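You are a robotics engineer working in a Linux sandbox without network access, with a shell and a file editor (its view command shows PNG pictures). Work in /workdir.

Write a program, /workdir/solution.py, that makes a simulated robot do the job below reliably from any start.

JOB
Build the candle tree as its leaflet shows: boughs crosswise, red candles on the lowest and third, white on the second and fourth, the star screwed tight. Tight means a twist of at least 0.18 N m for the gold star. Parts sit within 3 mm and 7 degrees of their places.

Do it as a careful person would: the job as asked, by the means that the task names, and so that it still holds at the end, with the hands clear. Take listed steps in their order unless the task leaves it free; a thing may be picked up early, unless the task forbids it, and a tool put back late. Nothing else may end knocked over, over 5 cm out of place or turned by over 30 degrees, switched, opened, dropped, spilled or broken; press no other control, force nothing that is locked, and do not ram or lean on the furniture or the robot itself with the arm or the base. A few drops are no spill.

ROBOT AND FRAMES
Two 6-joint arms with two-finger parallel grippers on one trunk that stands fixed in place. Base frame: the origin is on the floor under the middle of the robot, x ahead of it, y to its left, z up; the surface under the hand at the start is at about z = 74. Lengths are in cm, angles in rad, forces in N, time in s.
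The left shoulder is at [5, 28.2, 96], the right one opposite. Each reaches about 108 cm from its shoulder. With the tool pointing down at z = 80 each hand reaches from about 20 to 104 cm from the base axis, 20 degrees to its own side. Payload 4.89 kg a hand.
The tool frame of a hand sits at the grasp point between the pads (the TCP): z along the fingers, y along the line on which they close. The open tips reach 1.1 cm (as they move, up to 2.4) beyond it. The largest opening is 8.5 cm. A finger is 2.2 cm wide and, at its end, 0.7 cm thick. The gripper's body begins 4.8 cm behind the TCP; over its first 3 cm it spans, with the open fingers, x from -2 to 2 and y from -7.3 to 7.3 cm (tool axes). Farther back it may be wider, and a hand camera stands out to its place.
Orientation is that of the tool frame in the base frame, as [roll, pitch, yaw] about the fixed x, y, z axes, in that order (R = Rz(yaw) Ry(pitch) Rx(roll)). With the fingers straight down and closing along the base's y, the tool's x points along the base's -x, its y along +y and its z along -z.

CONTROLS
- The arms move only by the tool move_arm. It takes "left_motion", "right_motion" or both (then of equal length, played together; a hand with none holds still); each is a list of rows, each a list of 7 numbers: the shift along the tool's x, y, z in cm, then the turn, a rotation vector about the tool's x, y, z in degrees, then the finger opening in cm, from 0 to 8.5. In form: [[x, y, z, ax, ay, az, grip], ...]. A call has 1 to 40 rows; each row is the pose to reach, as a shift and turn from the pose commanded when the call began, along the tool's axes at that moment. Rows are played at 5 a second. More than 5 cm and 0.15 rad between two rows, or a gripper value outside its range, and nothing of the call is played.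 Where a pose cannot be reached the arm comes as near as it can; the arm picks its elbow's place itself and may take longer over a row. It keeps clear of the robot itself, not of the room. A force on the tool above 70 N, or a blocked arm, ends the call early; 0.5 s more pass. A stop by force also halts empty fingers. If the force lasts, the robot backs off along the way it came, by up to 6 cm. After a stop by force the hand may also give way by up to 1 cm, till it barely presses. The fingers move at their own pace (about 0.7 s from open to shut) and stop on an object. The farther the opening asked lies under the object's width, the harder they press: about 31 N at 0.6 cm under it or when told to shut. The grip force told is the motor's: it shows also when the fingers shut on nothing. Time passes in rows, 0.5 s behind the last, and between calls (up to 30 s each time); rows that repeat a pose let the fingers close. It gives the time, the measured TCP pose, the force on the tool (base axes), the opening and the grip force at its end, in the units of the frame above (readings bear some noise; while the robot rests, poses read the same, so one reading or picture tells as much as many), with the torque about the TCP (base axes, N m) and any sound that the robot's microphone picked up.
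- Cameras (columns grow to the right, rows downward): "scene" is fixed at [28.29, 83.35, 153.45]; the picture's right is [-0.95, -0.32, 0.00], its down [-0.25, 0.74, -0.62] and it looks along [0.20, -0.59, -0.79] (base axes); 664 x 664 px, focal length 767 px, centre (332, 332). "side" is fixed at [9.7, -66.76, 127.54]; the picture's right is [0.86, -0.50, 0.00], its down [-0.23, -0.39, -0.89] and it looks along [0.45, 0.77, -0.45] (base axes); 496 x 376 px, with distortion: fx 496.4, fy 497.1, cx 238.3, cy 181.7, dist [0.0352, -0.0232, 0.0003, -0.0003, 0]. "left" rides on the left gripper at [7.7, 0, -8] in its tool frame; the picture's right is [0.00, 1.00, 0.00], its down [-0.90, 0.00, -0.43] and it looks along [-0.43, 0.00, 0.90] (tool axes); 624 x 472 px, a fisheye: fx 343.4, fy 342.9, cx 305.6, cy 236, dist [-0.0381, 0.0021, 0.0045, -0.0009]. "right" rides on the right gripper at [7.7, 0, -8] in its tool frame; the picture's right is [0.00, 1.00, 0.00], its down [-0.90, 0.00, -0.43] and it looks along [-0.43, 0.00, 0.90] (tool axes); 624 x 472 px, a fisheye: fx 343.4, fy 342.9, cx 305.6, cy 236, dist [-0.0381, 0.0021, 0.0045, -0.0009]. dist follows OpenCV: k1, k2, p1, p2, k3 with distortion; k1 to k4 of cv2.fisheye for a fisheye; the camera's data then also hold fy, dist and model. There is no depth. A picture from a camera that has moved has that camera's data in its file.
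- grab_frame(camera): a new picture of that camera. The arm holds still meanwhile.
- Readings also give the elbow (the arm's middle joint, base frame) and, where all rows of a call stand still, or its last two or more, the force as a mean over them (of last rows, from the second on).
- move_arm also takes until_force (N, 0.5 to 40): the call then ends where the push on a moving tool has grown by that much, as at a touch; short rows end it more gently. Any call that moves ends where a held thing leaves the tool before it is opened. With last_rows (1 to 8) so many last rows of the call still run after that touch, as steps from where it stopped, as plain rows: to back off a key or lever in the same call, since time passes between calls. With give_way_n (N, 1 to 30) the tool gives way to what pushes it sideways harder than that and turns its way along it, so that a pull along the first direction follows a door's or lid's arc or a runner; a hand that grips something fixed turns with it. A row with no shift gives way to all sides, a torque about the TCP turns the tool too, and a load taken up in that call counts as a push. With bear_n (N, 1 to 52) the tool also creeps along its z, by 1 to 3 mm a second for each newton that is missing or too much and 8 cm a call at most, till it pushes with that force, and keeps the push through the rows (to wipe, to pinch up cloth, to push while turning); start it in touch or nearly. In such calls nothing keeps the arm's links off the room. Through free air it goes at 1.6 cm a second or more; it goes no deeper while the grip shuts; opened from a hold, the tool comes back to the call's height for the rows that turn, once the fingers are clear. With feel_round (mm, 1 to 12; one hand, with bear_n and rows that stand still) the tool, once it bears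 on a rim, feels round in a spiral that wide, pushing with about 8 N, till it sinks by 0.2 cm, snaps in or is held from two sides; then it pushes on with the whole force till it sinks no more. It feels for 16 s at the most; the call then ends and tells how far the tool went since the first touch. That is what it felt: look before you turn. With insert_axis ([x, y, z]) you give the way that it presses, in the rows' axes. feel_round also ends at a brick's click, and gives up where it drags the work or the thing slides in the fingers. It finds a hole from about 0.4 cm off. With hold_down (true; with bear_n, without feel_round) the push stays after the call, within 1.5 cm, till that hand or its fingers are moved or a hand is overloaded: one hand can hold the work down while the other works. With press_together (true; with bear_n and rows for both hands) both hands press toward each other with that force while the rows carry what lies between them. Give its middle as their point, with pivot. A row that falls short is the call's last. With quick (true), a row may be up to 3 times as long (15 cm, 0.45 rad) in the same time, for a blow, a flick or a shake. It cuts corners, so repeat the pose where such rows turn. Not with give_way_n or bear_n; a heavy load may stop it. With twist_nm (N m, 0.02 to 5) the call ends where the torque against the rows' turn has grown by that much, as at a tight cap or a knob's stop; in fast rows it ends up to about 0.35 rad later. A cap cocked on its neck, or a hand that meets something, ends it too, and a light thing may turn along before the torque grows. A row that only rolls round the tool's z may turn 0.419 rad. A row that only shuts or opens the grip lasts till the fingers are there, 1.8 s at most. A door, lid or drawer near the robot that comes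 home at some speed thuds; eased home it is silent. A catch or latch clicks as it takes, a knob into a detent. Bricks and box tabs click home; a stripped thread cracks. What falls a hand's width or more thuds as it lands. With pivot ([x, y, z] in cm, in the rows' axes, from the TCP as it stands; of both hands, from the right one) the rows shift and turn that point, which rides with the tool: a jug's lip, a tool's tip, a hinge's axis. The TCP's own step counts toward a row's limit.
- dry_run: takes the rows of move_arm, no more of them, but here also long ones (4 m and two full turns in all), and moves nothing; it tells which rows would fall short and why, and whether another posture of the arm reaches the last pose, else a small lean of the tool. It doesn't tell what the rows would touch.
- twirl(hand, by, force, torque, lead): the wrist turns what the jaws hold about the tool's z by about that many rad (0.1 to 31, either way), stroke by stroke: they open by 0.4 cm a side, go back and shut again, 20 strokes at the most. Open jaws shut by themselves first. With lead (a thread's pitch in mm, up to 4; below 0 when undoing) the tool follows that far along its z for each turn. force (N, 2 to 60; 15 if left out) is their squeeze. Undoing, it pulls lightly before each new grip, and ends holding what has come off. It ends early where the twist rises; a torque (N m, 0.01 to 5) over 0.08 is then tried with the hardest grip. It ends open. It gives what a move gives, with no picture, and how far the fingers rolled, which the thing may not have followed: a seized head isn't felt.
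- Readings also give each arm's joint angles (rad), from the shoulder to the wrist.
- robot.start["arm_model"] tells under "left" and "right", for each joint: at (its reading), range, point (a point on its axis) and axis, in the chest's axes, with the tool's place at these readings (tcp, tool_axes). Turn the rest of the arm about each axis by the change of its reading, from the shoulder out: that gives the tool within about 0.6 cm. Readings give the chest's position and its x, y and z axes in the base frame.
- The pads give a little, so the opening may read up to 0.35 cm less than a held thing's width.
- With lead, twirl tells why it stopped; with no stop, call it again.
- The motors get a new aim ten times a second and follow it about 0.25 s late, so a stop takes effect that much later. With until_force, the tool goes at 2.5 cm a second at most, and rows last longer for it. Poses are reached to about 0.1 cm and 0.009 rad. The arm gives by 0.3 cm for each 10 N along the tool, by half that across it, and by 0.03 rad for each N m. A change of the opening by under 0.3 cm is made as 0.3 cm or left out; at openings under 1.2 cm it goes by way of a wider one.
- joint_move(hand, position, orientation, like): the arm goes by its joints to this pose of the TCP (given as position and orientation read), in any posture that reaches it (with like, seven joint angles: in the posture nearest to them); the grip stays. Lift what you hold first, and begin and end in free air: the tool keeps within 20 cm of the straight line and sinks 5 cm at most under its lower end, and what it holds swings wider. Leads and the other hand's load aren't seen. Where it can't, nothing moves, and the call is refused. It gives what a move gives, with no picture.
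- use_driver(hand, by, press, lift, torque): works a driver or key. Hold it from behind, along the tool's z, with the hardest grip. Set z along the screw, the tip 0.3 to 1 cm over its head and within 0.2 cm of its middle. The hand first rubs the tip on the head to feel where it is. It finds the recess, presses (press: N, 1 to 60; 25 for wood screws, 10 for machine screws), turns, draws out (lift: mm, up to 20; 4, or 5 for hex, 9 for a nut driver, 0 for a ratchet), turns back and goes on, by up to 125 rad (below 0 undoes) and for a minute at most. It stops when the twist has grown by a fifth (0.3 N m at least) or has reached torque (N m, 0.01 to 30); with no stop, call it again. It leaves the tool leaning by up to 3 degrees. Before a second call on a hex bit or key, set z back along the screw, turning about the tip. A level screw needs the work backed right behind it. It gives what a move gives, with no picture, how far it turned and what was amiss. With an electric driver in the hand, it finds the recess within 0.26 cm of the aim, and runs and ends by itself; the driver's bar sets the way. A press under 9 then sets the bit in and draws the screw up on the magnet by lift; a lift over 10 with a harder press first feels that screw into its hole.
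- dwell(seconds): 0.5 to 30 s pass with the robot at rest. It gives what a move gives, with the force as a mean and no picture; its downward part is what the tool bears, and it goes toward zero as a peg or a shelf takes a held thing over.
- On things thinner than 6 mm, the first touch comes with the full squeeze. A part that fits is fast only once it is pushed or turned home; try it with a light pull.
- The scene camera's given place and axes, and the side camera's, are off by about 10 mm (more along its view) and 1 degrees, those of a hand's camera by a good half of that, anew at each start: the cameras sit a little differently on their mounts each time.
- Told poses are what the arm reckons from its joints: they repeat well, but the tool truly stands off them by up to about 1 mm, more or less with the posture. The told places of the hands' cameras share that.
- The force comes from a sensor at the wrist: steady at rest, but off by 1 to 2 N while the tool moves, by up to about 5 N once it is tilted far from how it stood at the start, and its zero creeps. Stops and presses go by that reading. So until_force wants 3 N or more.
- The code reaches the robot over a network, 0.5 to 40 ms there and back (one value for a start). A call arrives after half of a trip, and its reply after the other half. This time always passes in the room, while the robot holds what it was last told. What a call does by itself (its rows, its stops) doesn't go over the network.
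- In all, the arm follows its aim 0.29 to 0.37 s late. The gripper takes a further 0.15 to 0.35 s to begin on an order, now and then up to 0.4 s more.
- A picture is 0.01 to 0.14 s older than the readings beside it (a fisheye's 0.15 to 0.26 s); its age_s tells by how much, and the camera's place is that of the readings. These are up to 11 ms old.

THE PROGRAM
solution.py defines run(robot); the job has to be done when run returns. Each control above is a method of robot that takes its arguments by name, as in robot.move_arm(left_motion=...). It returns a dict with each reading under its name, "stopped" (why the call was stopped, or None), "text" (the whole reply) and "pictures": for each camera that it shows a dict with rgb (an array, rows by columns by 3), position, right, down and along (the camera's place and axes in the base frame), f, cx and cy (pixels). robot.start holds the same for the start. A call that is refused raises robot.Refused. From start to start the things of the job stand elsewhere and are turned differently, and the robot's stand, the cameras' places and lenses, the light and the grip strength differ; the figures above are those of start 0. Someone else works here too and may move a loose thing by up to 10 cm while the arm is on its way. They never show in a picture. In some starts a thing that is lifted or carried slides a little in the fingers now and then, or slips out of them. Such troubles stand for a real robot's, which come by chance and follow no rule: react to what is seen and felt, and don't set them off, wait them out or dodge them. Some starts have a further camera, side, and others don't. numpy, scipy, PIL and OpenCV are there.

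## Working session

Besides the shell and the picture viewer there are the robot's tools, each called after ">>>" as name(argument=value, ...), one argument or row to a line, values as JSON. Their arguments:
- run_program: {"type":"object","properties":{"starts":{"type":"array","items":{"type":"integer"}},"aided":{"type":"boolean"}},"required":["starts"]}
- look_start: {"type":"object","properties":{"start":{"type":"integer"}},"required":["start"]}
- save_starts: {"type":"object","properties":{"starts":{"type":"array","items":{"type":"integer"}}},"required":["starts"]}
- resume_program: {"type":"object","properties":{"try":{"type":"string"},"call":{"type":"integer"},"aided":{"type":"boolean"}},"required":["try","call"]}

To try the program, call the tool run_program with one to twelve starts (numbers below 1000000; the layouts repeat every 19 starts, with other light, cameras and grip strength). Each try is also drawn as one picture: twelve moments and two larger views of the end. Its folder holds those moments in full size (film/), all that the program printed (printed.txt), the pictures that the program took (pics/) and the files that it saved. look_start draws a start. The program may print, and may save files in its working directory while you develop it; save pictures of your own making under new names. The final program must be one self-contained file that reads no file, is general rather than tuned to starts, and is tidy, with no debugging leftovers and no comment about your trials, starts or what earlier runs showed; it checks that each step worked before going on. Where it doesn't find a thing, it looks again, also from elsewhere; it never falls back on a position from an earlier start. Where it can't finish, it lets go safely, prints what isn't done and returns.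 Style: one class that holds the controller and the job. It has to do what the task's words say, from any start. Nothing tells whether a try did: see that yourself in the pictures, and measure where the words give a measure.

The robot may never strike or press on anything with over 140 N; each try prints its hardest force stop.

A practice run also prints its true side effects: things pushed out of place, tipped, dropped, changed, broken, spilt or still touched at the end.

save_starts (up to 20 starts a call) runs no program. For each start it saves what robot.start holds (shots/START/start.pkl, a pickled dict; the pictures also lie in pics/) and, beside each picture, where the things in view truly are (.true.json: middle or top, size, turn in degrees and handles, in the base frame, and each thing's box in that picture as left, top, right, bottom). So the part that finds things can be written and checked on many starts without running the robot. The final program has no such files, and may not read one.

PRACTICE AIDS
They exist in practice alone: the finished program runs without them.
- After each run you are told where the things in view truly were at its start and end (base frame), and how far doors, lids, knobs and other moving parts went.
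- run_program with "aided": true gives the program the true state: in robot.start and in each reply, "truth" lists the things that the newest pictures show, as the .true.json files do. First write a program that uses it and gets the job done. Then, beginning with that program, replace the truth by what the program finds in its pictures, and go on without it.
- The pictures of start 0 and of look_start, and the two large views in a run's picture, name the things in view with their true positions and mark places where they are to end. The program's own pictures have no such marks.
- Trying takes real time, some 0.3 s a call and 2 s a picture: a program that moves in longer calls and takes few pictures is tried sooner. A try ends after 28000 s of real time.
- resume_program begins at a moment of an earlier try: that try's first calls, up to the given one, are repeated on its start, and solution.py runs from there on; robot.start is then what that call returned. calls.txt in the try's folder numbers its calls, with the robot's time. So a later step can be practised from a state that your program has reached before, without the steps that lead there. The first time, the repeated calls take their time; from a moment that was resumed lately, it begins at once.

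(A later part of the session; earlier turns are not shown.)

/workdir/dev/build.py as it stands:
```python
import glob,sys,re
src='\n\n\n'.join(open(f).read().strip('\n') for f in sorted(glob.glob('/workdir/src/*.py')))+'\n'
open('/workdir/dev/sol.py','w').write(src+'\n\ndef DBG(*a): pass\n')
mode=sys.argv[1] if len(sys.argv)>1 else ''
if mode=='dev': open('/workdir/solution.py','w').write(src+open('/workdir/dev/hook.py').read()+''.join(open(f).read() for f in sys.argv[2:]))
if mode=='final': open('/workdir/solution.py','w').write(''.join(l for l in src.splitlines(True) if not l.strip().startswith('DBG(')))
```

```bash
cd /workdir && sed -n 300,620p src/6_job.py
```

```text
        before = self.stand.pose
        self.locate_tree([self.look(hand)])
        views = []
        for offset in circle(1.2, 0, count=3):
            self.go(hand, shift(*offset) @ self.stand.pose @ inv(before) @ tool)
            views.append(self.look(hand))
        spread = (0.3, 0.3, 0.1, 0.3, 0.3, 40)
        best = max((fit(whole, self.stand.pose @ turn(z=yaw), views, spread) for yaw in range(-75, 91, 15)),
                   key=lambda result: result.score)
        self.follow_tree(upright(fit(whole, best.pose, views, spread).pose))
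        self.post_measured = True
        DBG("post", self)

    def check_held(self, hand, view):
        """Measures how the held part sits in the fingers now; it can slide along them and swivel between them."""
        held = self.held[hand]
        grip = inv(held.inner)
        pivot = shift(*apply(grip, (0, 0, 1.5))) @ turn(z=bearing(grip[:, 1]) - 90)
        result = fit(held.part, view.tool @ held.inner, [view], (0.05, 0.05, 0.2, 0.2, 3, 0.2), self.things(), pivot=pivot)
        DBG("held", self, hand, as_vector(inv(view.tool @ held.inner) @ result.pose), result)
        if result.score > 0.4:
            held.inner = inv(view.tool) @ result.pose

    # ---- picking up

    def pick_options(self, part, purpose, maps):
        """All ways to take a loose part, cheapest first."""
        options = [Record(cost=cost + grasp.cost - 0.01 * SIDE[hand] * pose[1, 3], hand=hand, part=part, grasp=grasp,
                          pose=pose)
                   for hand in HANDS for grasp in grasps(part, purpose)
                   for cost, pose in grasp_options(self.arms[hand], part, part.pose, grasp, maps, twins(part))[:3]]
        return sorted(options, key=lambda option: option.cost)

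    def first_reachable(self, plans):
        """The cheapest plan whose poses, and those above them, the robot confirms that it can reach.

        After repeated setbacks the choice varies, so that the same plan does not fail again and again."""
        for plan in sorted(plans, key=lambda plan: plan.cost + self.chance.uniform(0, self.failures // 2))[:12]:
            self.park(OTHER[plan.hand])
            tools = [self.aim[plan.hand]] + plan.tools
            stops = [raised(self.arms[plan.hand], tool, height) for tool in tools for height in (30, 0, 30)]
            if self.reachable(plan.hand, *stops[2:]):
                return plan
            DBG("unreachable", plan.hand, [t[:3, 3] for t in plan.tools])
        return None

    def take_hold(self, plan):
        """Goes to a part, measures it twice on the way down and closes the fingers on it."""
        hand, part, grasp = plan.hand, plan.part, plan.grasp
        part.pose = plan.pose
        self.travel(hand, self.lookout(hand, part.pose @ grasp.tool, 10), opening=grasp.opening)
        views = [self.look(hand)]
        self.locate(part, views)
        self.go(hand, shift(z=10) @ part.pose @ grasp.tool)
        self.descend(hand, shift(z=4) @ part.pose @ grasp.tool)
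        views.append(self.look(hand))
        self.locate(part, views)
        self.descend(hand, shift(z=3) @ part.pose @ grasp.tool, part.pose @ grasp.tool)
        self.close(hand, part, grasp)

    def pick(self, plan):
        """Takes hold of a part and lifts it, first drawing it out if it lies under a bough."""
        self.take_hold(plan)
        tool, roof = self.aim[plan.hand], cv2.dilate(top_map(self.tree[1:]), disc(0.5))
        points = apply(tool @ self.held[plan.hand].inner, plan.part.skin)
        outward, drawn = unit((tool - self.stand.pose)[:3, 3] * (1, 1, 0)), np.array([0, 0, 0.3])
        while (roof[cells(points + drawn)] > points[:, 2].max()).any() and norm(drawn) < 20:
            drawn += 0.5 * outward
        self.move(plan.hand, *(shift(*drawn) @ shift(z=z) @ tool for z in (0, 3)), step=0.5, until_force=15)

    def descend(self, hand, *goals):
        """Goes down with a light touch. If something is in the way, backs off and looks at the place again."""
        start = self.aim[hand]
        if not self.move(hand, *goals, step=0.5, until_force=5) and norm((self.aim[hand] - goals[-1])[:3, 3]) > 0.3:
            self.go(hand, at_height(self.aim[hand], start[2, 3] + 3), step=1)
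            self.take_stock(self.look_round(goals[-1]))
            raise RuntimeError(f"something is in the way of the {hand} hand")

    def close(self, hand, part, grasp):
        self.set_fingers(hand, 0)
        if abs(self.width(hand) - grasp.width + 0.1) > 0.4:
            self.set_fingers(hand, grasp.opening)
            part.pose, part.last_seen = None, part.pose
            raise RuntimeError(f"the fingers missed the {part.name}")
        slip = (inv(self.pose(hand)) @ part.pose @ grasp.tool)[:3, 3]
        self.held[hand] = Record(part=part, width=grasp.width, inner=shift(slip[0], 0, slip[2]) @ inv(grasp.tool),
                                 tries=3 if part.kind in ("candle", "star") else 1)
        DBG("closed", self, hand, part)
        part.pose = None

    def release(self, hand, room=1.2):
        held, self.held[hand] = self.held[hand], None
        held.part.pose = self.pose(hand) @ held.inner
        self.set_fingers(hand, held.width + room)

    def rise(self, hand, height=4):
        self.go(hand, shift(z=height) @ self.aim[hand], step=1)

    def seat_options(self, hand, part, seat, tool, width, maps):
        """The turns of a part in its seat at which the hand, holding it so, has room, cheapest first."""
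        changes = [change for change in twins(part) if lean(change) < 1]
        options, grasp = [], Record(tool=tool, opening=width + 1.2)
        for cost, pose in grasp_options(self.arms[hand], part, seat, grasp, maps, changes):
            change = inv(seat) @ pose
            options.append((cost + 0.5 * (part.kind == "candle") * abs((change @ tool)[1, 1]), change))
        return sorted(options, key=lambda option: option[0])

    def mount_plans(self, part, seat, maps):
        """The ways to take a loose part that also let the hand put it into the seat."""
        plans, at_seat = [], {}
        for plan in self.pick_options(part, "mount", maps):
            key = (plan.hand, plan.grasp.tool.tobytes())
            if key not in at_seat:
                at_seat[key] = self.seat_options(plan.hand, part, seat, plan.grasp.tool, plan.grasp.width, maps)
            for cost, change in at_seat[key][:2]:
                tools = [pose @ plan.grasp.tool for pose in (plan.pose, seat @ change)]
                plans.append(Record(**{**vars(plan), "cost": plan.cost + cost}, goal=seat @ change, tools=tools))
        return plans

    def fetch(self, name, seat):
        """Gets a part of this name into a hand, ready for the seat, or else moves a part to make that possible."""
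        parts = [part for part in self.loose if part.name == name and part.pose is not None]
        if not parts:
            raise RuntimeError(f"no {name} was found")
        plans = [plan for part in parts for plan in self.mount_plans(part, seat, self.maps(part))]
        for plan in plans:
            plan.cost -= 0.3 * max(0, 22 - apart(plan.pose, self.stand.pose))  # what lies near the tree goes first
        plan = self.first_reachable(plans)
        DBG("plan", name, len(plans), plan and (plan.hand, round(plan.cost, 2), [as_vector(t @ inv(pointing())) for t in plan.tools]))
        if plan:
            if not (plan.cost > AWKWARD and self.set_aside(plan.part, seat) or self.make_way(plan)):
                self.pick(plan)
        elif not any(lying(part) and self.pass_over(part) or self.unblock(part, seat) for part in parts):
            raise RuntimeError(f"there is no room to handle the {name}")

    def unblock(self, part, seat=None):
        """Sets a part aside, or else the neighbour that is most in its way. False if neither helps."""
        def ways(others):
            maps = self.maps(part, *others)
            return len(self.pick_options(part, "shift", maps) + ([] if seat is None else self.mount_plans(part, seat, maps)))

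        if self.set_aside(part, seat):
            return True
        near = [other for other in self.things(part, *self.tree)
                if min(apart(other.pose, place) for place in (part.pose, self.stand.pose)) < 18]
        near.sort(key=lambda other: (-ways([other]), apart(other.pose, part.pose)))
        return ways(near) > ways([]) and any(self.set_aside(other) for other in near[:3])

    def pass_over(self, part):
        """Picks up a lying part by its foot and gives it to the other hand, which takes it along its axis."""
        plans = self.pick_options(part, "pass", self.maps(part))
        for plan in plans:
            plan.tools = [plan.pose @ plan.grasp.tool]
        plan = self.first_reachable(plans)
        if not plan:
            return False
        giver, taker = plan.hand, OTHER[plan.hand]
        grasp, maps = grasps(placed(part, shift()), "mount")[0], self.maps(part)
        meetings = []
        for x, y, z in itertools.product((46, 52, 58), range(-24, 33, 8), (14, 22, 32)):
            pose = shift(x, y, z) @ turn(z=90 * SIDE[taker]) @ turn(y=45)
            for change in twins(part):
                tools = {giver: pose @ plan.grasp.tool, taker: pose @ change @ grasp.tool}
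                if abs((change @ grasp.tool)[0, 1]) > 0.99:
                    cost = sum(hazard(self.arms[hand], shift(z=-5) @ tool @ shift(z=-back), 5, maps)
                               for hand, tool in tools.items() for back in (0, 10))
                    meetings.append((cost + z / 100 + 5 / (1 + apart(pose, self.stand.pose)), pose, change))
        _, pose, change = min(meetings, key=lambda meeting: meeting[0])
        self.pick(plan)
        self.travel(giver, pose @ plan.grasp.tool)
        self.check_held(giver, self.look(giver))
        pose = self.pose(giver) @ self.held[giver].inner @ change
        self.travel(taker, pose @ grasp.tool @ shift(-3, 0, -10), opening=grasp.opening + 1)
        views = []
        for back in (3.5, 0):
            views.append(self.look(taker))
            self.check_grip(giver)
            result = fit(part, pose, views, (0.2, 0.2, 0.15, 1, 2, 1))
            DBG("pass", as_vector(inv(pose) @ result.pose), result.score)
            pose = result.pose if result.score > 0.35 else pose
            self.go(taker, pose @ grasp.tool @ shift(z=-back), step=0.5, until_force=6)
        self.close(taker, placed(part, pose), grasp)
        self.held[taker].part = part
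        self.release(giver)
        part.pose = None
        self.go(giver, self.aim[giver] @ shift(z=-10), step=1.5)
        self.park(giver)
        return True

    def effort(self, part, maps):
        """The cost of the easiest grasp of a part."""
        return min((cost for grasp in grasps(part, "pass" if lying(part) else "mount") for hand in HANDS
                    for cost, _ in grasp_options(self.arms[hand], part, part.pose, grasp, maps, twins(part))),
                   default=np.inf)

    def bare_table(self, maps):
        """Plan map of the distance to the nearest thing, edge of the table or place that has not been seen."""
        bare = cv2.morphologyEx(np.uint8((self.relief >= 0) & (self.relief < 1.2)), cv2.MORPH_CLOSE, disc(0.75))
        return CELL * ndimage.distance_transform_edt(cv2.erode(bare, disc(0.5), borderValue=0) * (maps[..., 0] < 0))

    def resting_places(self, part, pose, maps):
        """Copies of a part on bare spots clear of the tree, the near and roomy ones first."""
        room, centre = self.bare_table(maps), middle(placed(part, pose))
        centred = shift(*-centre[:2], -apply(pose, part.skin)[:, 2].min()) @ pose
        spots = [spot for spot in grid(3.0).reshape(-1, 3) if room[cells(spot)] > 3.5 and spot[0] < 78]
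        for spot in sorted(spots, key=lambda spot: abs(norm(spot - centre) - 12) - 4 * min(room[cells(spot)], 7)):
            for yaw in (0, 45, -45, 90, -90):
                goal = placed(part, shift(*spot) @ turn(z=yaw) @ centred)
                points = apply(goal.pose, part.skin)[:, :2]
                if room[cells(points)].min() > 2.2 and norm(points - self.stand.pose[:2, 3], axis=1).min() > 19:
                    yield goal

    def carry_plans(self, options, goal, maps, limit):
        """Those ways to take a part that also let the hand put it down at the goal, at a cost under the limit."""
        plans = []
        for option in options:
            tool = option.pose @ option.grasp.tool
            tools = [tool, goal @ inv(option.part.pose) @ tool]
            if hazard(self.arms[option.hand], tools[1], option.grasp.opening, maps) < limit:
                plans.append(Record(**vars(option), tools=tools))
        return plans

    def set_aside(self, part, seat=None):
        """Moves a part to where it is easy to take, and to bring to the seat if one is given. False if it can't."""
        maps = self.maps(part)
        options = self.pick_options(part, "shift", maps)[:8]
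        for goal in itertools.islice(self.resting_places(part, part.pose, maps), 150 if options else 0):
            plans = self.carry_plans(options, goal.pose, maps, 0.6)
            handy = plans and self.effort(goal, maps) < 2 and (
                seat is None or lying(part) or any(way.cost < AWKWARD - 1 for way in self.mount_plans(goal, seat, maps)))
            plan = handy and self.first_reachable(plans)
            if plan:
                DBG("aside", part.name, middle(goal), round(plan.cost, 2))
                self.pick(plan)
                self.set_down(plan.hand, plan.tools[1])
                return True
        return False

    def set_down(self, hand, tool):
        """Takes what the hand holds to a place on the table, lowers it till it touches and lets go."""
        held = self.held[hand]
        held.part.host = None
        self.travel(hand, shift(z=4) @ tool)
        drop = apply(self.aim[hand] @ held.inner, held.part.skin)[:, 2].min()
        if self.move(hand, shift(z=0.6 - drop) @ self.aim[hand], step=0.4, until_force=5):
            self.move(hand, shift(z=-0.8) @ self.aim[hand], step=0.1, until_force=3)
        self.release(hand)
        self.rise(hand)

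    def make_way(self, plan):
        """Sets aside a loose part that the tree would cover or hem in after this plan. False if there is none."""
        tree = self.tree + [placed(plan.part, plan.goal)]
        later, roof = obstacle_maps(self.clutter, tree), cv2.dilate(top_map(tree[1:]), disc(0.75))
        near = [part for part in self.loose
                if part is not plan.part and part.pose is not None and apart(part.pose, self.stand.pose) < 28]
        return any(self.unblock(part) for part in near
                   if roof[cells(apply(part.pose, part.skin))].max() > 0
                   or self.effort(part, later) > (5 if part.kind == "candle" else 2))

    def site_cost(self, pose, racked, margin):
        """How awkward the two lowest levels are to build on a stand at this pose; infinite if there is no room."""
        maps, costs = obstacle_maps(self.clutter, racked + [placed(self.stand, pose)]), []
        for level, model in enumerate(self.boughs[:2]):
            bough = placed(model, pose @ bough_seat(level))
            tips = apply(bough.pose, bough.skin[abs(bough.skin[:, 0]) > 7])
            if gap(maps, tips, 0) < margin or any(norm((tips - middle(candle))[:, :2], axis=1).min() < 1.5 + margin
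                                                  for candle in racked):
                return np.inf
            parts = [bough] + [placed(self.candles[0], bough.pose @ seat) for seat in cup_seats(bough)]
            costs += [self.effort(part, maps) for part in parts]
        bare = obstacle_maps(self.clutter, racked)
        trapped = any(not self.pick_options(part, "shift", maps) and self.pick_options(part, "shift", bare)
                      for part in self.things(self.stand, *racked) if apart(part.pose, pose) < 25)
        DBG("costs", np.array(costs), trapped)
        return np.inf if trapped or max(costs) > 3 - margin else sum(costs)

    def settle_stand(self):
        """Chooses the way that the lowest bough will point. If neither has room, slides the stand and gives False."""
        racked, here = self.racked(), self.stand.pose
        costs = [self.site_cost(here @ turn(z=yaw), racked, 0.5) for yaw in (0, 90)]
        DBG("site", costs)
        if min(costs) < np.inf:
            self.stand.pose = here @ turn(z=90 * np.argmin(costs))
            return True
        maps, fixed = self.maps(self.stand), obstacle_maps(self.clutter, racked)
        room, options = self.bare_table(fixed), self.pick_options(self.stand, "shift", maps)
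        for offset in np.vstack([circle(distance, 0, count=16) for distance in (2.5, 4.5, 7, 10, 14)]):
            goal = shift(*offset) @ here
            clear = room[cells(here[:3, 3] + np.outer(np.linspace(0, 1, 9), offset))]
            if (clear[-1] < 7 or clear.min() < min(clear[0] - CELL, 7)
                    or all(self.site_cost(goal @ turn(z=yaw), racked, 1.25) == np.inf for yaw in (0, 90))):
                continue
            track = top_map([placed(self.stand, shift(*offset * share) @ here) for share in (0.25, 0.5, 0.75, 1)])
            track = cv2.dilate(track, disc(0.5))
            hit = [part for part in self.things(self.stand) if track[cells(apply(part.pose, part.skin))].max() > 0]
            if any(self.set_aside(part) for part in hit):
                return False
            plan = not hit and self.first_reachable(self.carry_plans(options, goal, maps, 3))
            if plan:
                DBG("aside", "stand", goal[:3, 3], plan.cost)
                self.post_measured = False
                self.take_hold(plan)
                tools = [shift(*offset * share) @ shift(z=z) @ self.aim[plan.hand]
                         for share, z in ((0, 0.6), (1, 0.6), (1, 0))]
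                self.move(plan.hand, *tools, step=0.3, until_force=30)
                self.release(plan.hand, 2)
                self.stand.pose = upright(self.stand.pose)
                return False
        raise RuntimeError("the stand has no room for the boughs")

    # ---- building

    def thread(self, hand):
        """Guides the held bough or bead down the post till it rests."""
        held, part = self.held[hand], self.held[hand].part
        floor, offset = part.seat[2, 3], np.zeros(2)

        def tool(height):
            return shift(*offset) @ at_height(self.stand.pose @ part.seat, height) @ inv(held.inner)

        aside = 5.0 * (part.kind == "bough")  # right above the post, a bough would hide the stand
```

```bash
cd /workdir && sed -n 620,900p src/6_job.py; cat dev/hook.py dev/rep.py dev/reg.py dev/ed.py dev/common.py
```

```text
        aside = 5.0 * (part.kind == "bough")  # right above the post, a bough would hide the stand
        self.travel(hand, min((tool(STUD_TOP + 2.5) @ shift(y=side * aside) for side in (-1, 1)),
                              key=lambda pose: posture(self.arms[hand], pose).strain))
        view = self.look(hand)
        self.check_held(hand, view)
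        self.locate_tree([view])
        self.go(hand, tool(STUD_TOP + 2.5), tool(STUD_TOP + 0.8), step=1.5)
        free, snags, spins = self.force(hand), 0, iter((-4, 8, -12, 16, -8))
        stages = [POST_TOP - depth for depth in (0.55, 1.2, 2.5, 8, 14) if POST_TOP - depth > floor + 1] + [floor + 0.6]
        while stages and snags < 5:
            went = self.move(hand, tool(stages[0]), until_force=10, step=0.25 if stages[0] > 18 or snags else 0.5)
            height = (self.pose(hand) @ held.inner)[2, 3]
            if not went:
                self.move(hand, tool(height - 0.2), step=0.1)  # a light press tells which way the post pushes
            push = (self.force(hand) - free)[:2]
            DBG("thread", went, round(height, 2), self.force(hand) - free, offset, self.twist(hand))
            if norm(push) > 1.2:
                offset += min(0.03 * norm(push), 0.08) * unit(push)
            elif not went and part.kind == "bough" and height > POST_TOP - 1.2:
                self.follow_tree(self.stand.pose @ turn(z=next(spins)))
            if went:
                stages.pop(0)
            else:
                snags += 1 if height > POST_TOP - 1.2 else 3  # lower down, pushing only wedges the part
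                self.go(hand, tool(height + 0.6), step=0.3)
        touched = not stages and not self.move(hand, tool(floor - 0.7), step=0.1, until_force=5)
        DBG("seated", touched, round((self.pose(hand) @ held.inner)[2, 3] - floor, 2), self.force(hand) - free)
        if not touched:
            self.post_measured = False
            self.go(hand, tool(STUD_TOP + 2.5), step=0.5)
            raise RuntimeError(f"the {part.name} does not go down the post")

    def plant(self, hand):
        """Sets the held candle into its cup. Where it catches on the rim, the bough dips and shows that."""
        held, part = self.held[hand], self.held[hand].part

        def tool(rise):
            cup = part.host.pose @ part.seat
            return upright(cup, cup[2, 3] + rise) @ inv(held.inner)

        self.travel(hand, self.lookout(hand, tool(0), 5))
        views = [self.look(hand)]
        self.locate_tree(views)
        self.locate_bough(part.host, views)
        self.go(hand, tool(5), tool(2.4), step=1.5)
        views.append(self.look(hand))
        self.check_held(hand, views[-1])
        self.locate_bough(part.host, views)
        above, below = tool(1.3), tool(0.15)
        for nudge in NUDGES[:7]:
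            self.go(hand, shift(*nudge) @ above, step=0.5)
            self.move(hand, shift(*nudge) @ below, step=0.15, until_force=5)
            self.locate_bough(part.host, [self.look(hand)])
            error = inv(part.host.pose @ part.seat) @ self.pose(hand) @ held.inner
            DBG("planted", self, hand, nudge, as_vector(error))
            if error[2, 3] < 0.55:
                return
            self.go(hand, shift(*nudge) @ above, step=0.3)
        raise RuntimeError(f"the {part.name} does not go into its cup")

    def locate_bough(self, bough, views):
        """Measures a bough on the tree, where it has some play to swing and to see-saw."""
        result = fit(bough, bough.pose, views, (0.1, 0.1, 0.1, 1, 3, 3), self.things(bough))
        DBG("bough", as_vector(inv(bough.pose) @ result.pose), round(result.score, 2), round(result.marks, 2))
        if result.score < 0.4:
            raise RuntimeError(f"the {bough.name} does not show on the tree")
        for part in self.tree:
            if part.host is bough:
                part.pose = result.pose @ inv(bough.pose) @ part.pose
        bough.pose = result.pose

    def crown(self, hand):
        """Sets the held star on the stud, on which it sinks till the thread begins."""
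        held = self.held[hand]

        def tool(height):
            return at_height(self.stand.pose @ held.part.seat, height) @ inv(held.inner)

        self.travel(hand, self.lookout(hand, tool(STUD_TOP), 3))
        views = [self.look(hand)]
        self.locate_tree(views)
        self.go(hand, tool(STUD_TOP + 3))
        views.append(self.look(hand))
        self.check_held(hand, views[-1])
        self.locate_tree(views)
        for nudge in NUDGES:
            above = shift(*nudge) @ tool(STUD_TOP + 0.4)
            self.go(hand, above, step=0.5)
            touched = not self.move(hand, shift(*nudge) @ tool(POST_TOP - 0.1), step=0.1, until_force=4)
            DBG("star down", touched, nudge, (self.pose(hand) @ held.inner)[2, 3], self.force(hand))
            if touched and (self.pose(hand) @ held.inner)[2, 3] < STUD_TOP - 0.7:
                return
            self.go(hand, above, step=0.5)
        raise RuntimeError("the star does not go onto the stud")

    def tighten(self, star):
        """Turns the star clockwise, half a turn at a time, till the wrist feels that it is tight."""
        grasp, maps, offset = grasps(star, "mount")[0], self.maps(star), np.zeros(2)

        def tool(yaw):
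            return shift(*(self.stand.pose[:2, 3] + offset), star.pose[2, 3]) @ turn(z=yaw) @ grasp.tool

        def cost(hand, yaw):
            worst = max(hazard(self.arms[hand], tool(yaw + angle), 8, maps) for angle in range(-15, 196, 15))
            return worst + apart(self.aim[hand], star.pose) / 20 + abs(bearing(-tool(yaw + 90)[:, 0])) / 500

        hand, last = min(itertools.product(HANDS, range(0, 360, 15)), key=lambda option: cost(*option))
        self.park(OTHER[hand])
        self.travel(hand, shift(z=6) @ tool(last + 90), opening=8)
        views = [self.look(hand)]
        self.locate_tree(views)
        fits = [fit(star, star.pose @ turn(z=yaw), views, (0.1, 0.1, 0.2, 1, 1, 10)) for yaw in range(0, 180, 15)]
        yaw = bearing(max(fits, key=lambda result: result.score).pose[:, 0])
        DBG("staryaw", yaw, bearing(star.pose[:, 0]), [round(result.score, 2) for result in fits])
        for stroke in range(20):
            first = tool(last + 10 + (yaw - last - 10) % 180)
            self.go(hand, at_height(first, self.aim[hand][2, 3]), step_angle=15)
            self.descend(hand, first)
            self.set_fingers(hand, 0)
            if abs(self.width(hand) - grasp.width) < 0.4:
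                self.move(hand, tool(last), step_angle=6, bear_n=7, twist_nm=TIGHT - 0.02)
            push, twist = self.force(hand), self.twist(hand)
            DBG("stroke", stroke, self.pose(hand)[:3, 3], bearing(self.pose(hand)[:, 0]), push, twist, self.reading["stopped"])
            yaw, gripped = bearing((self.pose(hand) @ inv(grasp.tool))[:, 0]), abs(self.width(hand) - grasp.width) < 0.4
            self.set_fingers(hand, 8)
            offset += 0.015 * np.clip(push - self.force(hand), -4, 4)[:2]
            DBG("  twist", self.twist(hand) - twist, offset, self)
            tight = self.twist(hand) - twist >= TIGHT
            if tight or not gripped:
                break
        star.pose = shift(*star.pose[:3, 3]) @ turn(z=yaw)
        self.rise(hand, 6)
        if not (gripped and tight):
            raise RuntimeError("the star is not tight")
        return True

    def sits(self, part, views):
        """Whether the pictures show a part in its seat."""
        views = nearest_views(views, (part.host.pose @ part.seat)[:3, 3], 7) or views
        if part.host is not self.stand:
            self.locate_bough(part.host, views)
        goal = part.host.pose @ part.seat
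        floor = goal[2, 3] + (1.2 if part.kind == "candle" else -1)
        result = fit(part, goal, views, (0.1, 0.1, 0.4, 3, 3, 3), self.things(part), floor=floor)
        error = inv(goal) @ result.pose
        DBG("sits", part.name, as_vector(error), round(result.score, 2), round(result.marks, 2))
        return result.score > 0.5 and norm(error[:3, 3]) < 0.35 and lean(error) < 6

    def confirm(self, part, views):
        """Counts a part as mounted if it sits in its seat, and as lost if not. The star is judged by touch."""
        if views and not self.sits(part, views):
            part.pose, part.last_seen = None, part.pose
            return False
        if views:
            part.pose = part.host.pose @ part.seat
        self.loose = [other for other in self.loose if other is not part]
        self.tree.append(part)
        DBG("added", self, part)
        return True

    def add(self, name, host, seat):
        """Works toward getting a part of this name into a seat, given in the frame of the part that carries it.

        Gives the part once it is there."""
        for hand, held in self.held.items():
            if held:
                held.tries -= 1
                if held.tries <= 0 or held.part.name != name:
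                    self.put_away(hand)
        if self.failures in (4, 6):
            for part in self.things(*self.tree):
                if part.name == name:
                    self.distrust(part)
        count = len(self.tree)
        self.search(name)
        if len(self.tree) > count:
            return self.tree[-1]
        if self.stand.pose is None:
            raise RuntimeError("no stand was found")
        if not self.post_measured:
            self.measure_post()
        if not any(self.held.values()) and (count > 1 or self.settle_stand()):
            self.fetch(name, host.pose @ seat)
        hand = next((hand for hand in HANDS if self.held[hand]), None)
        return hand and self.mount_part(hand, host, seat)

    def mount_part(self, hand, host, seat):
        """Puts the held part into its seat and lets go. Gives the part if it then sits there."""
        held, part = self.held[hand], self.held[hand].part
        goal, grip = host.pose @ seat, inv(held.inner)
        options = self.seat_options(hand, part, goal, grip, held.width, self.maps())
        plan = self.first_reachable([Record(cost=cost, hand=hand, seat=seat @ change, tools=[goal @ change @ grip])
                                     for cost, change in options])
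        if not plan:
            raise RuntimeError(f"there is no room to mount the {part.name} as it is held")
        part.host, part.seat = host, plan.seat
        {"candle": self.plant, "star": self.crown}.get(part.kind, self.thread)(hand)
        self.release(hand)
        self.rise(hand)
        return self.confirm(part, [] if part.kind == "star" else [self.look(hand)]) and part

    def put_away(self, hand):
        """Lays what the hand holds on a bare spot."""
        held, maps = self.held[hand], self.maps()
        for goal in self.resting_places(held.part, self.aim[hand] @ held.inner, maps):
            if hazard(self.arms[hand], goal.pose @ inv(held.inner), held.width + 1.2, maps) < 1:
                return self.set_down(hand, goal.pose @ inv(held.inner))
        raise RuntimeError(f"there is no place to lay the {held.part.name} down")

    def persist(self, step, *details):
        """Repeats a step till it gives a result, or till there have been too many setbacks."""
        self.failures, self.wary = 0, False
        for _ in range(24):
            try:
                result = step(*details)
                if result:
                    return result
            except self.setbacks as setback:
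                self.failures += 1
                if self.failures > 8:
                    raise
                print(f"Trying again: {setback}.")
        raise RuntimeError("the work makes no headway")

    def inspect(self):
        """Looks the tree over and puts back any candle that has left its cup. True if all were in place."""
        views = self.look_round(self.stand.pose)
        self.locate_tree(views)
        strays = [part for part in self.tree if part.kind == "candle" and not self.sits(part, views)]
        for part in strays:
            self.tree = [other for other in self.tree if other is not part]
            self.loose.append(part)
            part.pose, part.last_seen = None, part.pose
            self.persist(self.add, part.name, part.host, part.seat)
        return not strays

    def build(self):
        self.persist(self.prepare)
        for level, (bough, (_, colour)) in enumerate(zip(self.boughs, LEAFLET)):
            self.persist(self.add, bough.name, self.stand, bough_seat(level))
            self.persist(self.add, "bead", self.stand, bough_seat(level) @ shift(z=BOUGH_HEIGHT))
            for seat in cup_seats(bough) if colour else ():
                self.persist(self.add, colour + " candle", bough, seat)
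        self.persist(self.tighten, self.persist(self.add, "star", self.stand, bough_seat(len(LEAFLET))))
        self.persist(self.inspect)

    def withdraw(self, hand):
        """Lays down what the hand still holds and takes it clear of the work."""
        if self.held[hand]:
            self.put_away(hand)
        self.park(hand)
        return True

    def run(self):
        try:
            self.build()
            print("The candle tree is built and its star is tight.")
        except self.setbacks as setback:
            print(f"The job is not done: {setback}. Not on the tree:", ", ".join(part.name for part in self.loose) or "-")
        finally:
            for hand in sorted(HANDS, key=lambda hand: bool(self.held[hand])):
                try:
                    self.persist(self.withdraw, hand)
                except self.setbacks as setback:
                    print(f"The {hand} hand is not clear of the work: {setback}.")


def run(robot):
    TreeBuilder(robot).run()


# ======== development hook ========
import pickle, time, traceback
np.set_printoptions(precision=2, suppress=True, linewidth=220, legacy="1.25")
_L = Record(out=[], views=[], fits=[], t0=time.process_time(), calls=0, job=None)
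def _p(*a): _L.out.append(" ".join(f"{x:.2f}" if isinstance(x, (float, np.floating)) else str(x) for x in a))
def _true(job, point, kind=""):
    T = [t for t in job.reading.get("truth", []) if kind in t["name"]]
    if not T: return None
    t = min(T, key=lambda t: norm(np.array(t["centre"]) - (0, 0, 74) - point))
    d = point - t["centre"] + (0, 0, 74)
    return (d, t["yaw"], t["tilt"]) if norm(d) < 3 else None
def _plain(v):
    if isinstance(v, list): return [(p.name, p.pose, p.last_seen, p.host and p.host.name, p.seat) for p in v]
    return v.astype(np.float16) if isinstance(v, np.ndarray) else None if isinstance(v, Record) else v
class _Counted:
    def __init__(self, robot): self._robot = robot
    def __getattr__(self, name):
        thing = getattr(self._robot, name)
        if name in ("start", "Refused"): return thing
        def call(**k):
            _L.calls += 1
            return thing(**k)
        return call
def DBG(tag, *a):
    if tag == "move":
        job, hand, goal, err, opt = a; r = job.reading; _L.job = job
        heard = [l for l in r["text"].split("\n") if "heard" in l]
        _p("    mv", hand[0], f"t{r['clock']:.0f}", goal[:3, 3], "e", err, "F", r[hand + "_ft_force"], "w", r[hand + "_width"], str(r["stopped"] or "")[:40], *heard)
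        if heard: _p("HEARD", *heard)
    elif tag == "look":
        job, v = a; v.number = len(_L.views); v.truth = job.reading.get("truth"); _L.views.append(v); _p("    look", v.number)
    elif tag == "fit":
        part, pose, views, res, others, floor = a
        if len(views) <= 3:
            _L.fits.append((part.name, pose, [v.number for v in views], res, [(o.name, o.pose) for o in others], floor))
            _p("    fit", len(_L.fits) - 1, part.name, [v.number for v in views], as_vector(inv(pose) @ res.pose), res.score, res.marks)
    elif tag in ("cand", "bough"): _p("    " + tag, *a)
    elif tag == "  twist": _p(tag, *a[:2], _true(a[2], middle(a[2].stand), "stand"))
    elif tag == "dry":
        if "in reach" not in a[0]: _p("dry", a[0][:200])
    elif tag == "tree":
        job, r = a; t = _true(job, middle(placed(job.stand, r.pose)), "stand")
        _p("  tree", (r.pose - job.stand.pose)[:2, 3], r.score, "true", t and t[0][:2])
    elif tag == "stock":
        job, scene = a
        _p("stock", [p.name for p in job.missing()], f"cpu {time.process_time() - _L.t0:.0f}")
        for p in job.things(): _p("    ", p.name, middle(p), round(lean(p.pose)), _true(job, middle(p)))
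        f = lambda H: np.where((H < 0)[..., None], 90, cv2.applyColorMap(np.uint8(np.sqrt(np.clip(H, 0, 30) / 30) * 255), cv2.COLORMAP_TURBO))
        cv2.imwrite(f"map{len(_L.views)}.png", np.vstack([f(scene.measured), f(job.maps()[..., 0])]))
    elif tag == "post":
        job, = a; t = _true(job, middle(job.stand), "stand"); _p("post", job.stand.pose[:2, 3], bearing(job.stand.pose[:, 0]), t and (t[0], round(wrap(bearing(job.stand.pose[:, 0]) - t[1], 90), 1)))
    elif tag == "closed":
        job, hand, part = a; _p("closed", part.name, _true(job, middle(part)), job.force(hand), job.reading[hand + "_finger_force"])
    elif tag == "held":
        job, hand, d, res = a; _p("held", d, res.score, "true", _true(job, middle(placed(job.held[hand].part, res.pose))))
    elif tag == "planted":
        job, hand = a[:2]; _p("planted", *a[2:], [t["tilt"] for t in job.reading.get("truth", []) if "bough" in t["name"]])
    elif tag == "added":
        job, part = a; pickle.dump({k: _plain(v) for k, v in vars(job).items() if k not in ("robot", "reading", "setbacks", "boughs", "candles")}, open(f"snap{len(job.tree) - 1}_{_L.calls}.pkl", "wb")); _p("ADDED", part.name, _true(job, middle(part), part.kind), "stand", _true(job, middle(job.stand), "stand"), f"t {job.reading['clock']:.0f} cpu {time.process_time() - _L.t0:.0f}")
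    else: _p(tag, *a)
_run, _print = run, print
def print(*a): _print(*a); _p("PRINT", *a)
def run(robot):
    try: _run(_Counted(robot))
    except Exception: print(traceback.format_exc()[-1500:])
    open("log.txt", "w").write("\n".join(_L.out) + "\n")
    V = []
    for v in _L.views:
        d = {k: x for k, x in vars(v).items() if k not in ("maps", "free", "rgb", "loads")}
        d["jpg"] = cv2.imencode(".jpg", v.rgb, [cv2.IMWRITE_JPEG_QUALITY, 97, cv2.IMWRITE_JPEG_SAMPLING_FACTOR, cv2.IMWRITE_JPEG_SAMPLING_FACTOR_444])[1].tobytes(); d["loads"] = [(o.name, o.pose) for o in v.loads]; V.append(d)
    j = _L.job
    pickle.dump(dict(views=V, fits=_L.fits, relief=j.relief.astype(np.float16), clutter=j.clutter.astype(np.float16), tree=[(p.name, p.pose) for p in j.tree], loose=[(p.name, p.pose) for p in j.loose]), open("dbg.pkl", "wb"))
import sys,glob,re,numpy as np
def nums(l): return [float(x) for x in re.findall(r'-?\d+\.?\d*',l)]
for d in sorted(sum([glob.glob(f'/workdir/runs/{a}*') for a in sys.argv[1:]],[])):
    try: L=open(d+'/log.txt').read().replace('array','').splitlines()
    except OSError: print(d,'no log'); continue
    out=[]; low={}; last=''; n=0; cur=''; tw=[]
    def lo(k,v): low[k]=min(low.get(k,9),v)
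    for l in L:
        w=l.split()
        if not w or ' = ' in l: continue
        if w[0]=='ADDED': n+=1; last=l[l.rfind(' t '):]
        elif w[0]=='plan':
            cur=' '.join(w[1:3]); m=re.search(r"', (-?[\d.]+),",l)
            if not m or float(m.group(1))>3.2: out.append(f'#{n} '+l[:l.find(', [')][:50])
        elif w[0] in('PRINT','aside','HEARD','moved'): out.append(f'#{n} '+l[:110].replace('PRINT Trying again: ','!'))
        elif w[0]=='stock' and not l.startswith('stock []'): out.append(f'#{n} '+l[:80])
        elif w[0]=='dry': out.append(f'#{n} dry')
        elif l.startswith('thread False'): out.append(f'#{n} snag {w[2]}')
        elif w[0]=='thread': lo('push',-np.hypot(*nums(l)[1:3]).round(1))
        elif w[0]=='seated' and abs(nums(l)[0])>0.15: out.append(f'#{n} '+l[:20])
        elif w[0]=='planted' and nums(l)[5]>0.4: out.append(f'#{n} rise {nums(l)[5]}')
        elif w[0]=='locate': lo('loc.'+(w[1] if 'bough' not in l else 'bough'),nums(l)[-3]); lo('newest',nums(l)[-1])
        elif w[0]=='tree':
            x=nums(l); lo('tree',x[2])
            if len(x)>3: lo('treeerr',-np.hypot(*x[3:5]).round(2))
        elif w[0]=='bough': lo('bough',nums(l)[-2])
        elif w[0]=='held':
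            x=nums(l); lo('held',x[6])
            if max(map(abs,x[:3]))>0.2 or max(map(abs,x[3:6]))>2: out.append(f'#{n} slid {x[:6]}')
        elif w[0]=='pass': lo('pass',nums(l)[-1])
        elif w[0]=='sits':
            x=nums(l)[-8:]; lo('sits',x[6])
            if max(map(abs,x[:3]))>0.22 or max(map(abs,x[3:5]))>3 or x[6]<0.6: out.append(f'#{n} '+l[:75])
        elif l.startswith('star down'): out.append(f'star {nums(l)[3]}')
        elif w[0]=='twist': tw.append(nums(l)[0])
    ded=[]
    for o in out:
        if ded and ded[-1][0]==o: ded[-1][1]+=1
        else: ded.append([o,1])
    print('==',d.split('/')[-1],n,last,'twist',len(tw),tw[-3:]); print('  ',' '.join(f'{k}={abs(v)}' for k,v in low.items()))
    print('  ',re.sub(' +',' ','; '.join(o+(f' x{c}' if c>1 else '') for o,c in ded[:30])))
"""survey regression"""
from common import *
import sol,glob,multiprocessing as mp
cv2.setNumThreads(1)
f = lambda H: np.where((H < 0)[..., None], 90, cv2.applyColorMap(np.uint8(np.sqrt(np.clip(H, 0, 30) / 30) * 255), cv2.COLORMAP_TURBO)).astype(np.uint8)
def fresh():
    class R:
        class Refused(Exception): pass
    R.start=pickle.load(open('/workdir/shots/0/start.pkl','rb')); return TreeBuilder(R)
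def one(a):
    V=prep(survey(int(a.split('start')[1]))) if a.startswith('008') else load_dbg(a).views[:23]
    J=fresh(); J.take_stock(V)
    T={}
    for v in V:
        for t in v.truth or []: T[tuple(np.round(t['centre'],0))]=t
    E=[min(norm(middle(p)-t['centre']+(0,0,74)) for p in J.things()) for t in T.values()]
    print(a,len(V),'missing',[p.name for p in J.missing()],'err',len(E),np.round(max(E+[0]),2),flush=True)
    pickle.dump({k:([(p.name,p.pose,None,None,None) for p in v] if isinstance(v,list) else v) for k,v in vars(J).items() if k in('tree','loose','relief','clutter')},open(f'/workdir/runs/{a}/snap0.pkl','wb'))
    return cv2.resize(f(J.maps()[...,0]),None,fx=0.6,fy=0.6,interpolation=cv2.INTER_AREA)
names=sys.argv[1:]
with mp.Pool(2) as p: R=p.map(one,names,1)
mont(R,4,'/tmp/a.png',labels=names)
import re
class F:
    def __init__(self,p): self.p='/workdir/src/'+p; self.s=open(self.p).read()
    def sub(self,a,b,cnt=1):
        assert self.s.count(a)>=1, a
        self.s=self.s.replace(a,b,cnt)
    def method(self,name,new):
        m=re.search(r'    def %s\(.*?(?=\n    def |\n    # ----|\n\ndef run)'%name,self.s,re.S); assert m,name
        self.s=self.s[:m.start()]+(new.strip('\n')+'\n' if new else '')+self.s[m.end()+(0 if new else 1):]
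    def func(self,name,new):
        m=re.search(r'^def %s\(.*?(?=\n\n(?:def |@|# ---)|\Z)'%name,self.s,re.S|re.M); assert m,name
        self.s=self.s[:m.start()]+new.strip('\n')+'\n'+self.s[m.end():]
    def save(self): open(self.p,'w').write(self.s)
import sys,os,pickle,time,json; sys.path.insert(0,'/workdir/dev')
os.system('cd /workdir && python dev/build.py')
from sol import *
from mont import mont
np.set_printoptions(precision=2,suppress=True,linewidth=200)
def tool_of(read,h):
    T=shift(*read[h+'_position']); T[:3,:3]=Rotation.from_euler('xyz',read[h+'_orientation']).as_matrix(); return T
def old_mount(m):
    return motion(np.r_[m[:3],-np.degrees(m[3:6])])
def load_log(folder,mounts=None):
    V=[]
    for l in pickle.load(open(folder+'/log.pkl','rb')):
        h=l['hand']
        if h not in HANDS: continue
        v=make_view(l['pic'],h,tool_of(l['read'],h),l['read'][h+'_width']); v.told=shift(z=-74)@v.told; v.tool=shift(z=-74)@v.tool; v.truth=l['read'].get('truth'); v.tag=l['tag']; v.read=l['read']
        set_mount(v,old_mount(mounts[h]) if mounts else np.eye(4)); V.append(v)
    return V
def survey(s):
    C=pickle.load(open('/workdir/dev/cal008.pkl','rb'))
    return load_log(f'/workdir/runs/008_start{s}',{h:C[s,h] for h in HANDS})
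def bgr(v): return v.rgb[...,::-1].copy()
def prep(V):
    for h in HANDS:
        W=[v for v in V if v.hand==h]
        if W:
            t=table_tint(W[:12])
            for v in W: v.tint=t; v.maps={}
    return V
def draw(v,part,pose,others=(),floor=-1,size=None,im=None,col=(255,0,255),out=400):
    P,N,C=visible_edges(v,placed(part,pose),list(others),floor)
    if len(P)==0: return np.zeros((out,out,3),np.uint8)
    px=project(v,apply(pose,P)); c=(px.min(0)+px.max(0))/2; size=size or max(np.ptp(px,axis=0).max()*1.15+16,60)
    k=out/size; M=np.array([[k,0,out/2-k*c[0]],[0,k,out/2-k*c[1]]])
    im=cv2.warpAffine(bgr(v),M,(out,out),flags=cv2.INTER_CUBIC)
    for p in px@M[:,:2].T+M[:,2]: cv2.circle(im,tuple(np.round(p*8).astype(int).tolist()),8,col,-1,cv2.LINE_AA,3)
    return im
def part_named(n):
    return make_stand() if n=='stand' else make_bead() if n=='bead' else make_star() if n=='star' else make_candle(n.split()[0]) if 'candle' in n else make_bough(int(n.split()[0]),n.split()[0]!='10')
part_named=functools.lru_cache(None)(part_named)
def load_dbg(folder):
    D=pickle.load(open('/workdir/runs/'+folder+'/dbg.pkl','rb')); V=[]
    for d in D['views']:
        v=Record(**d); v.rgb=cv2.imdecode(np.frombuffer(d['jpg'],np.uint8),1); v.maps={}; v.loads=[placed(part_named(n),p) for n,p in d['loads']]
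        set_mount(v,inv(v.told)@v.pose); V.append(v)
    F=[Record(name=n,part=part_named(n),pose=p,views=[V[i] for i in vs],res=r,others=[placed(part_named(a),b) for a,b in o],floor=fl) for n,p,vs,r,o,fl in D['fits']]
    return Record(views=V,fits=F,D=D)
def truth_of(v,name):
    T=[t for t in v.truth or [] if name in t['name']]
    return np.array(T[0]['centre'])-(0,0,74) if T else None
class Refused(Exception): pass
def job_from(snap,start=0):
    class R:
        class Refused(Exception): pass
    R.start=pickle.load(open(f'/workdir/shots/{start}/start.pkl','rb'))
    J=TreeBuilder(R); S=pickle.load(open('/workdir/runs/'+snap,'rb')); pool=[J.stand]+J.loose; S.pop('setbacks',0); S.pop('arms',0)
    for k,v in S.items():
        if isinstance(v,list):
            parts=[]
            for name,pose,seen,host,seat in v:
                p=pool.pop([q.name for q in pool].index(name)); p.pose,p.last_seen,p.host,p.seat=pose,seen,host,seat; parts.append(p)
            setattr(J,k,parts)
        elif isinstance(v,np.ndarray): setattr(J,k,v.astype(getattr(J,k).dtype))
        elif v is not None: setattr(J,k,v)
    for p in J.tree+J.loose: p.host=p.host and [q for q in J.tree if q.name==p.host][0]
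    return J
```

```bash
cd /workdir/dev && time OMP_NUM_THREADS=1 timeout 560 python reg.py 011_start0 015_start1 015_start2 015_start3 017_start4 017_start11 017_start15 017_start16 016_start5 016_start9 019_start6 019_start7 019_start8 019_start10 019_start12 019_start13 008_start18 2>&1 | tail -20
```

```text
    V=prep(survey(int(a.split('start')[1]))) if a.startswith('008') else load_dbg(a).views[:23]
                                                                         ~~~~~~~~^^^
  File "/workdir/dev/common.py", line 41, in load_dbg
    D=pickle.load(open('/workdir/runs/'+folder+'/dbg.pkl','rb')); V=[]
                  ~~~~^^^^^^^^^^^^^^^^^^^^^^^^^^^^^^^^^^^^^^^^^
FileNotFoundError: [Errno 2] No such file or directory: '/workdir/runs/015_start1/dbg.pkl'
"""

The above exception was the direct cause of the following exception:

Traceback (most recent call last):
  File "/workdir/dev/reg.py", line 21, in <module>
    with mp.Pool(2) as p: R=p.map(one,names,1)
                            ~~~~~^^^^^^^^^^^^^
FileNotFoundError: [Errno 2] No such file or directory: '/workdir/runs/015_start1/dbg.pkl'
real	3m9.613s
user	5m58.353s
sys	0m1.137s
```

```bash
cd /workdir && ls runs/*/dbg.pkl runs/*/log.pkl; python dev/build.py dev; df -h . | tail -1; du -sh runs
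```

```text
runs/003_start0/log.pkl
runs/004_start0/log.pkl
runs/005_start0/log.pkl
runs/006_start0/log.pkl
runs/008_start11/log.pkl
runs/008_start15/log.pkl
runs/008_start16/log.pkl
runs/008_start18/log.pkl
runs/008_start4/log.pkl
runs/008_start9/log.pkl
runs/009_start0/dbg.pkl
runs/011_start0/dbg.pkl
runs/012_start1/dbg.pkl
runs/012_start2/dbg.pkl
runs/012_start3/dbg.pkl
runs/012_start4/dbg.pkl
runs/013_start2/dbg.pkl
runs/014_start3/dbg.pkl
runs/015_start2/dbg.pkl
runs/015_start3/dbg.pkl
runs/016_start11/dbg.pkl
runs/016_start2/dbg.pkl
runs/016_start5/dbg.pkl
runs/016_start9/dbg.pkl
runs/017_start11/dbg.pkl
runs/017_start15/dbg.pkl
runs/017_start16/dbg.pkl
runs/017_start4/dbg.pkl
runs/018_start15/dbg.pkl
runs/019_start10/dbg.pkl
runs/019_start12/dbg.pkl
runs/019_start13/dbg.pkl
runs/019_start6/dbg.pkl
runs/019_start7/dbg.pkl
runs/019_start8/dbg.pkl
runs/020_start10/dbg.pkl
runs/021_start10/dbg.pkl
runs/022_start10/dbg.pkl
/dev/vda        252G  2.5G   79G   4% /
1014M	runs
```

```bash
cd /workdir/dev && time OMP_NUM_THREADS=1 timeout 560 python reg.py 011_start0 012_start1 015_start2 015_start3 017_start4 017_start11 017_start15 017_start16 016_start5 016_start9 019_start6 019_start7 019_start8 019_start10 019_start12 019_start13 008_start18 2>&1 | tail -20
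```

```text
012_start1 23 missing [] err 16 0.12
011_start0 23 missing [] err 16 0.18
015_start3 23 missing [] err 16 0.12
015_start2 23 missing [] err 16 0.15
017_start11 23 missing [] err 16 0.14
017_start4 23 missing [] err 16 0.15
017_start15 23 missing [] err 16 0.16
017_start16 23 missing [] err 16 0.18
016_start9 23 missing [] err 16 0.14
016_start5 23 missing [] err 16 0.21
019_start7 23 missing [] err 16 0.16
019_start6 23 missing [] err 16 0.24
019_start8 23 missing [] err 16 0.19
019_start10 23 missing [] err 16 0.2
019_start12 23 missing [] err 16 0.17
019_start13 23 missing [] err 16 0.29
008_start18 20 missing [] err 16 0.29
real	3m23.282s
user	6m10.730s
sys	0m0.971s
```

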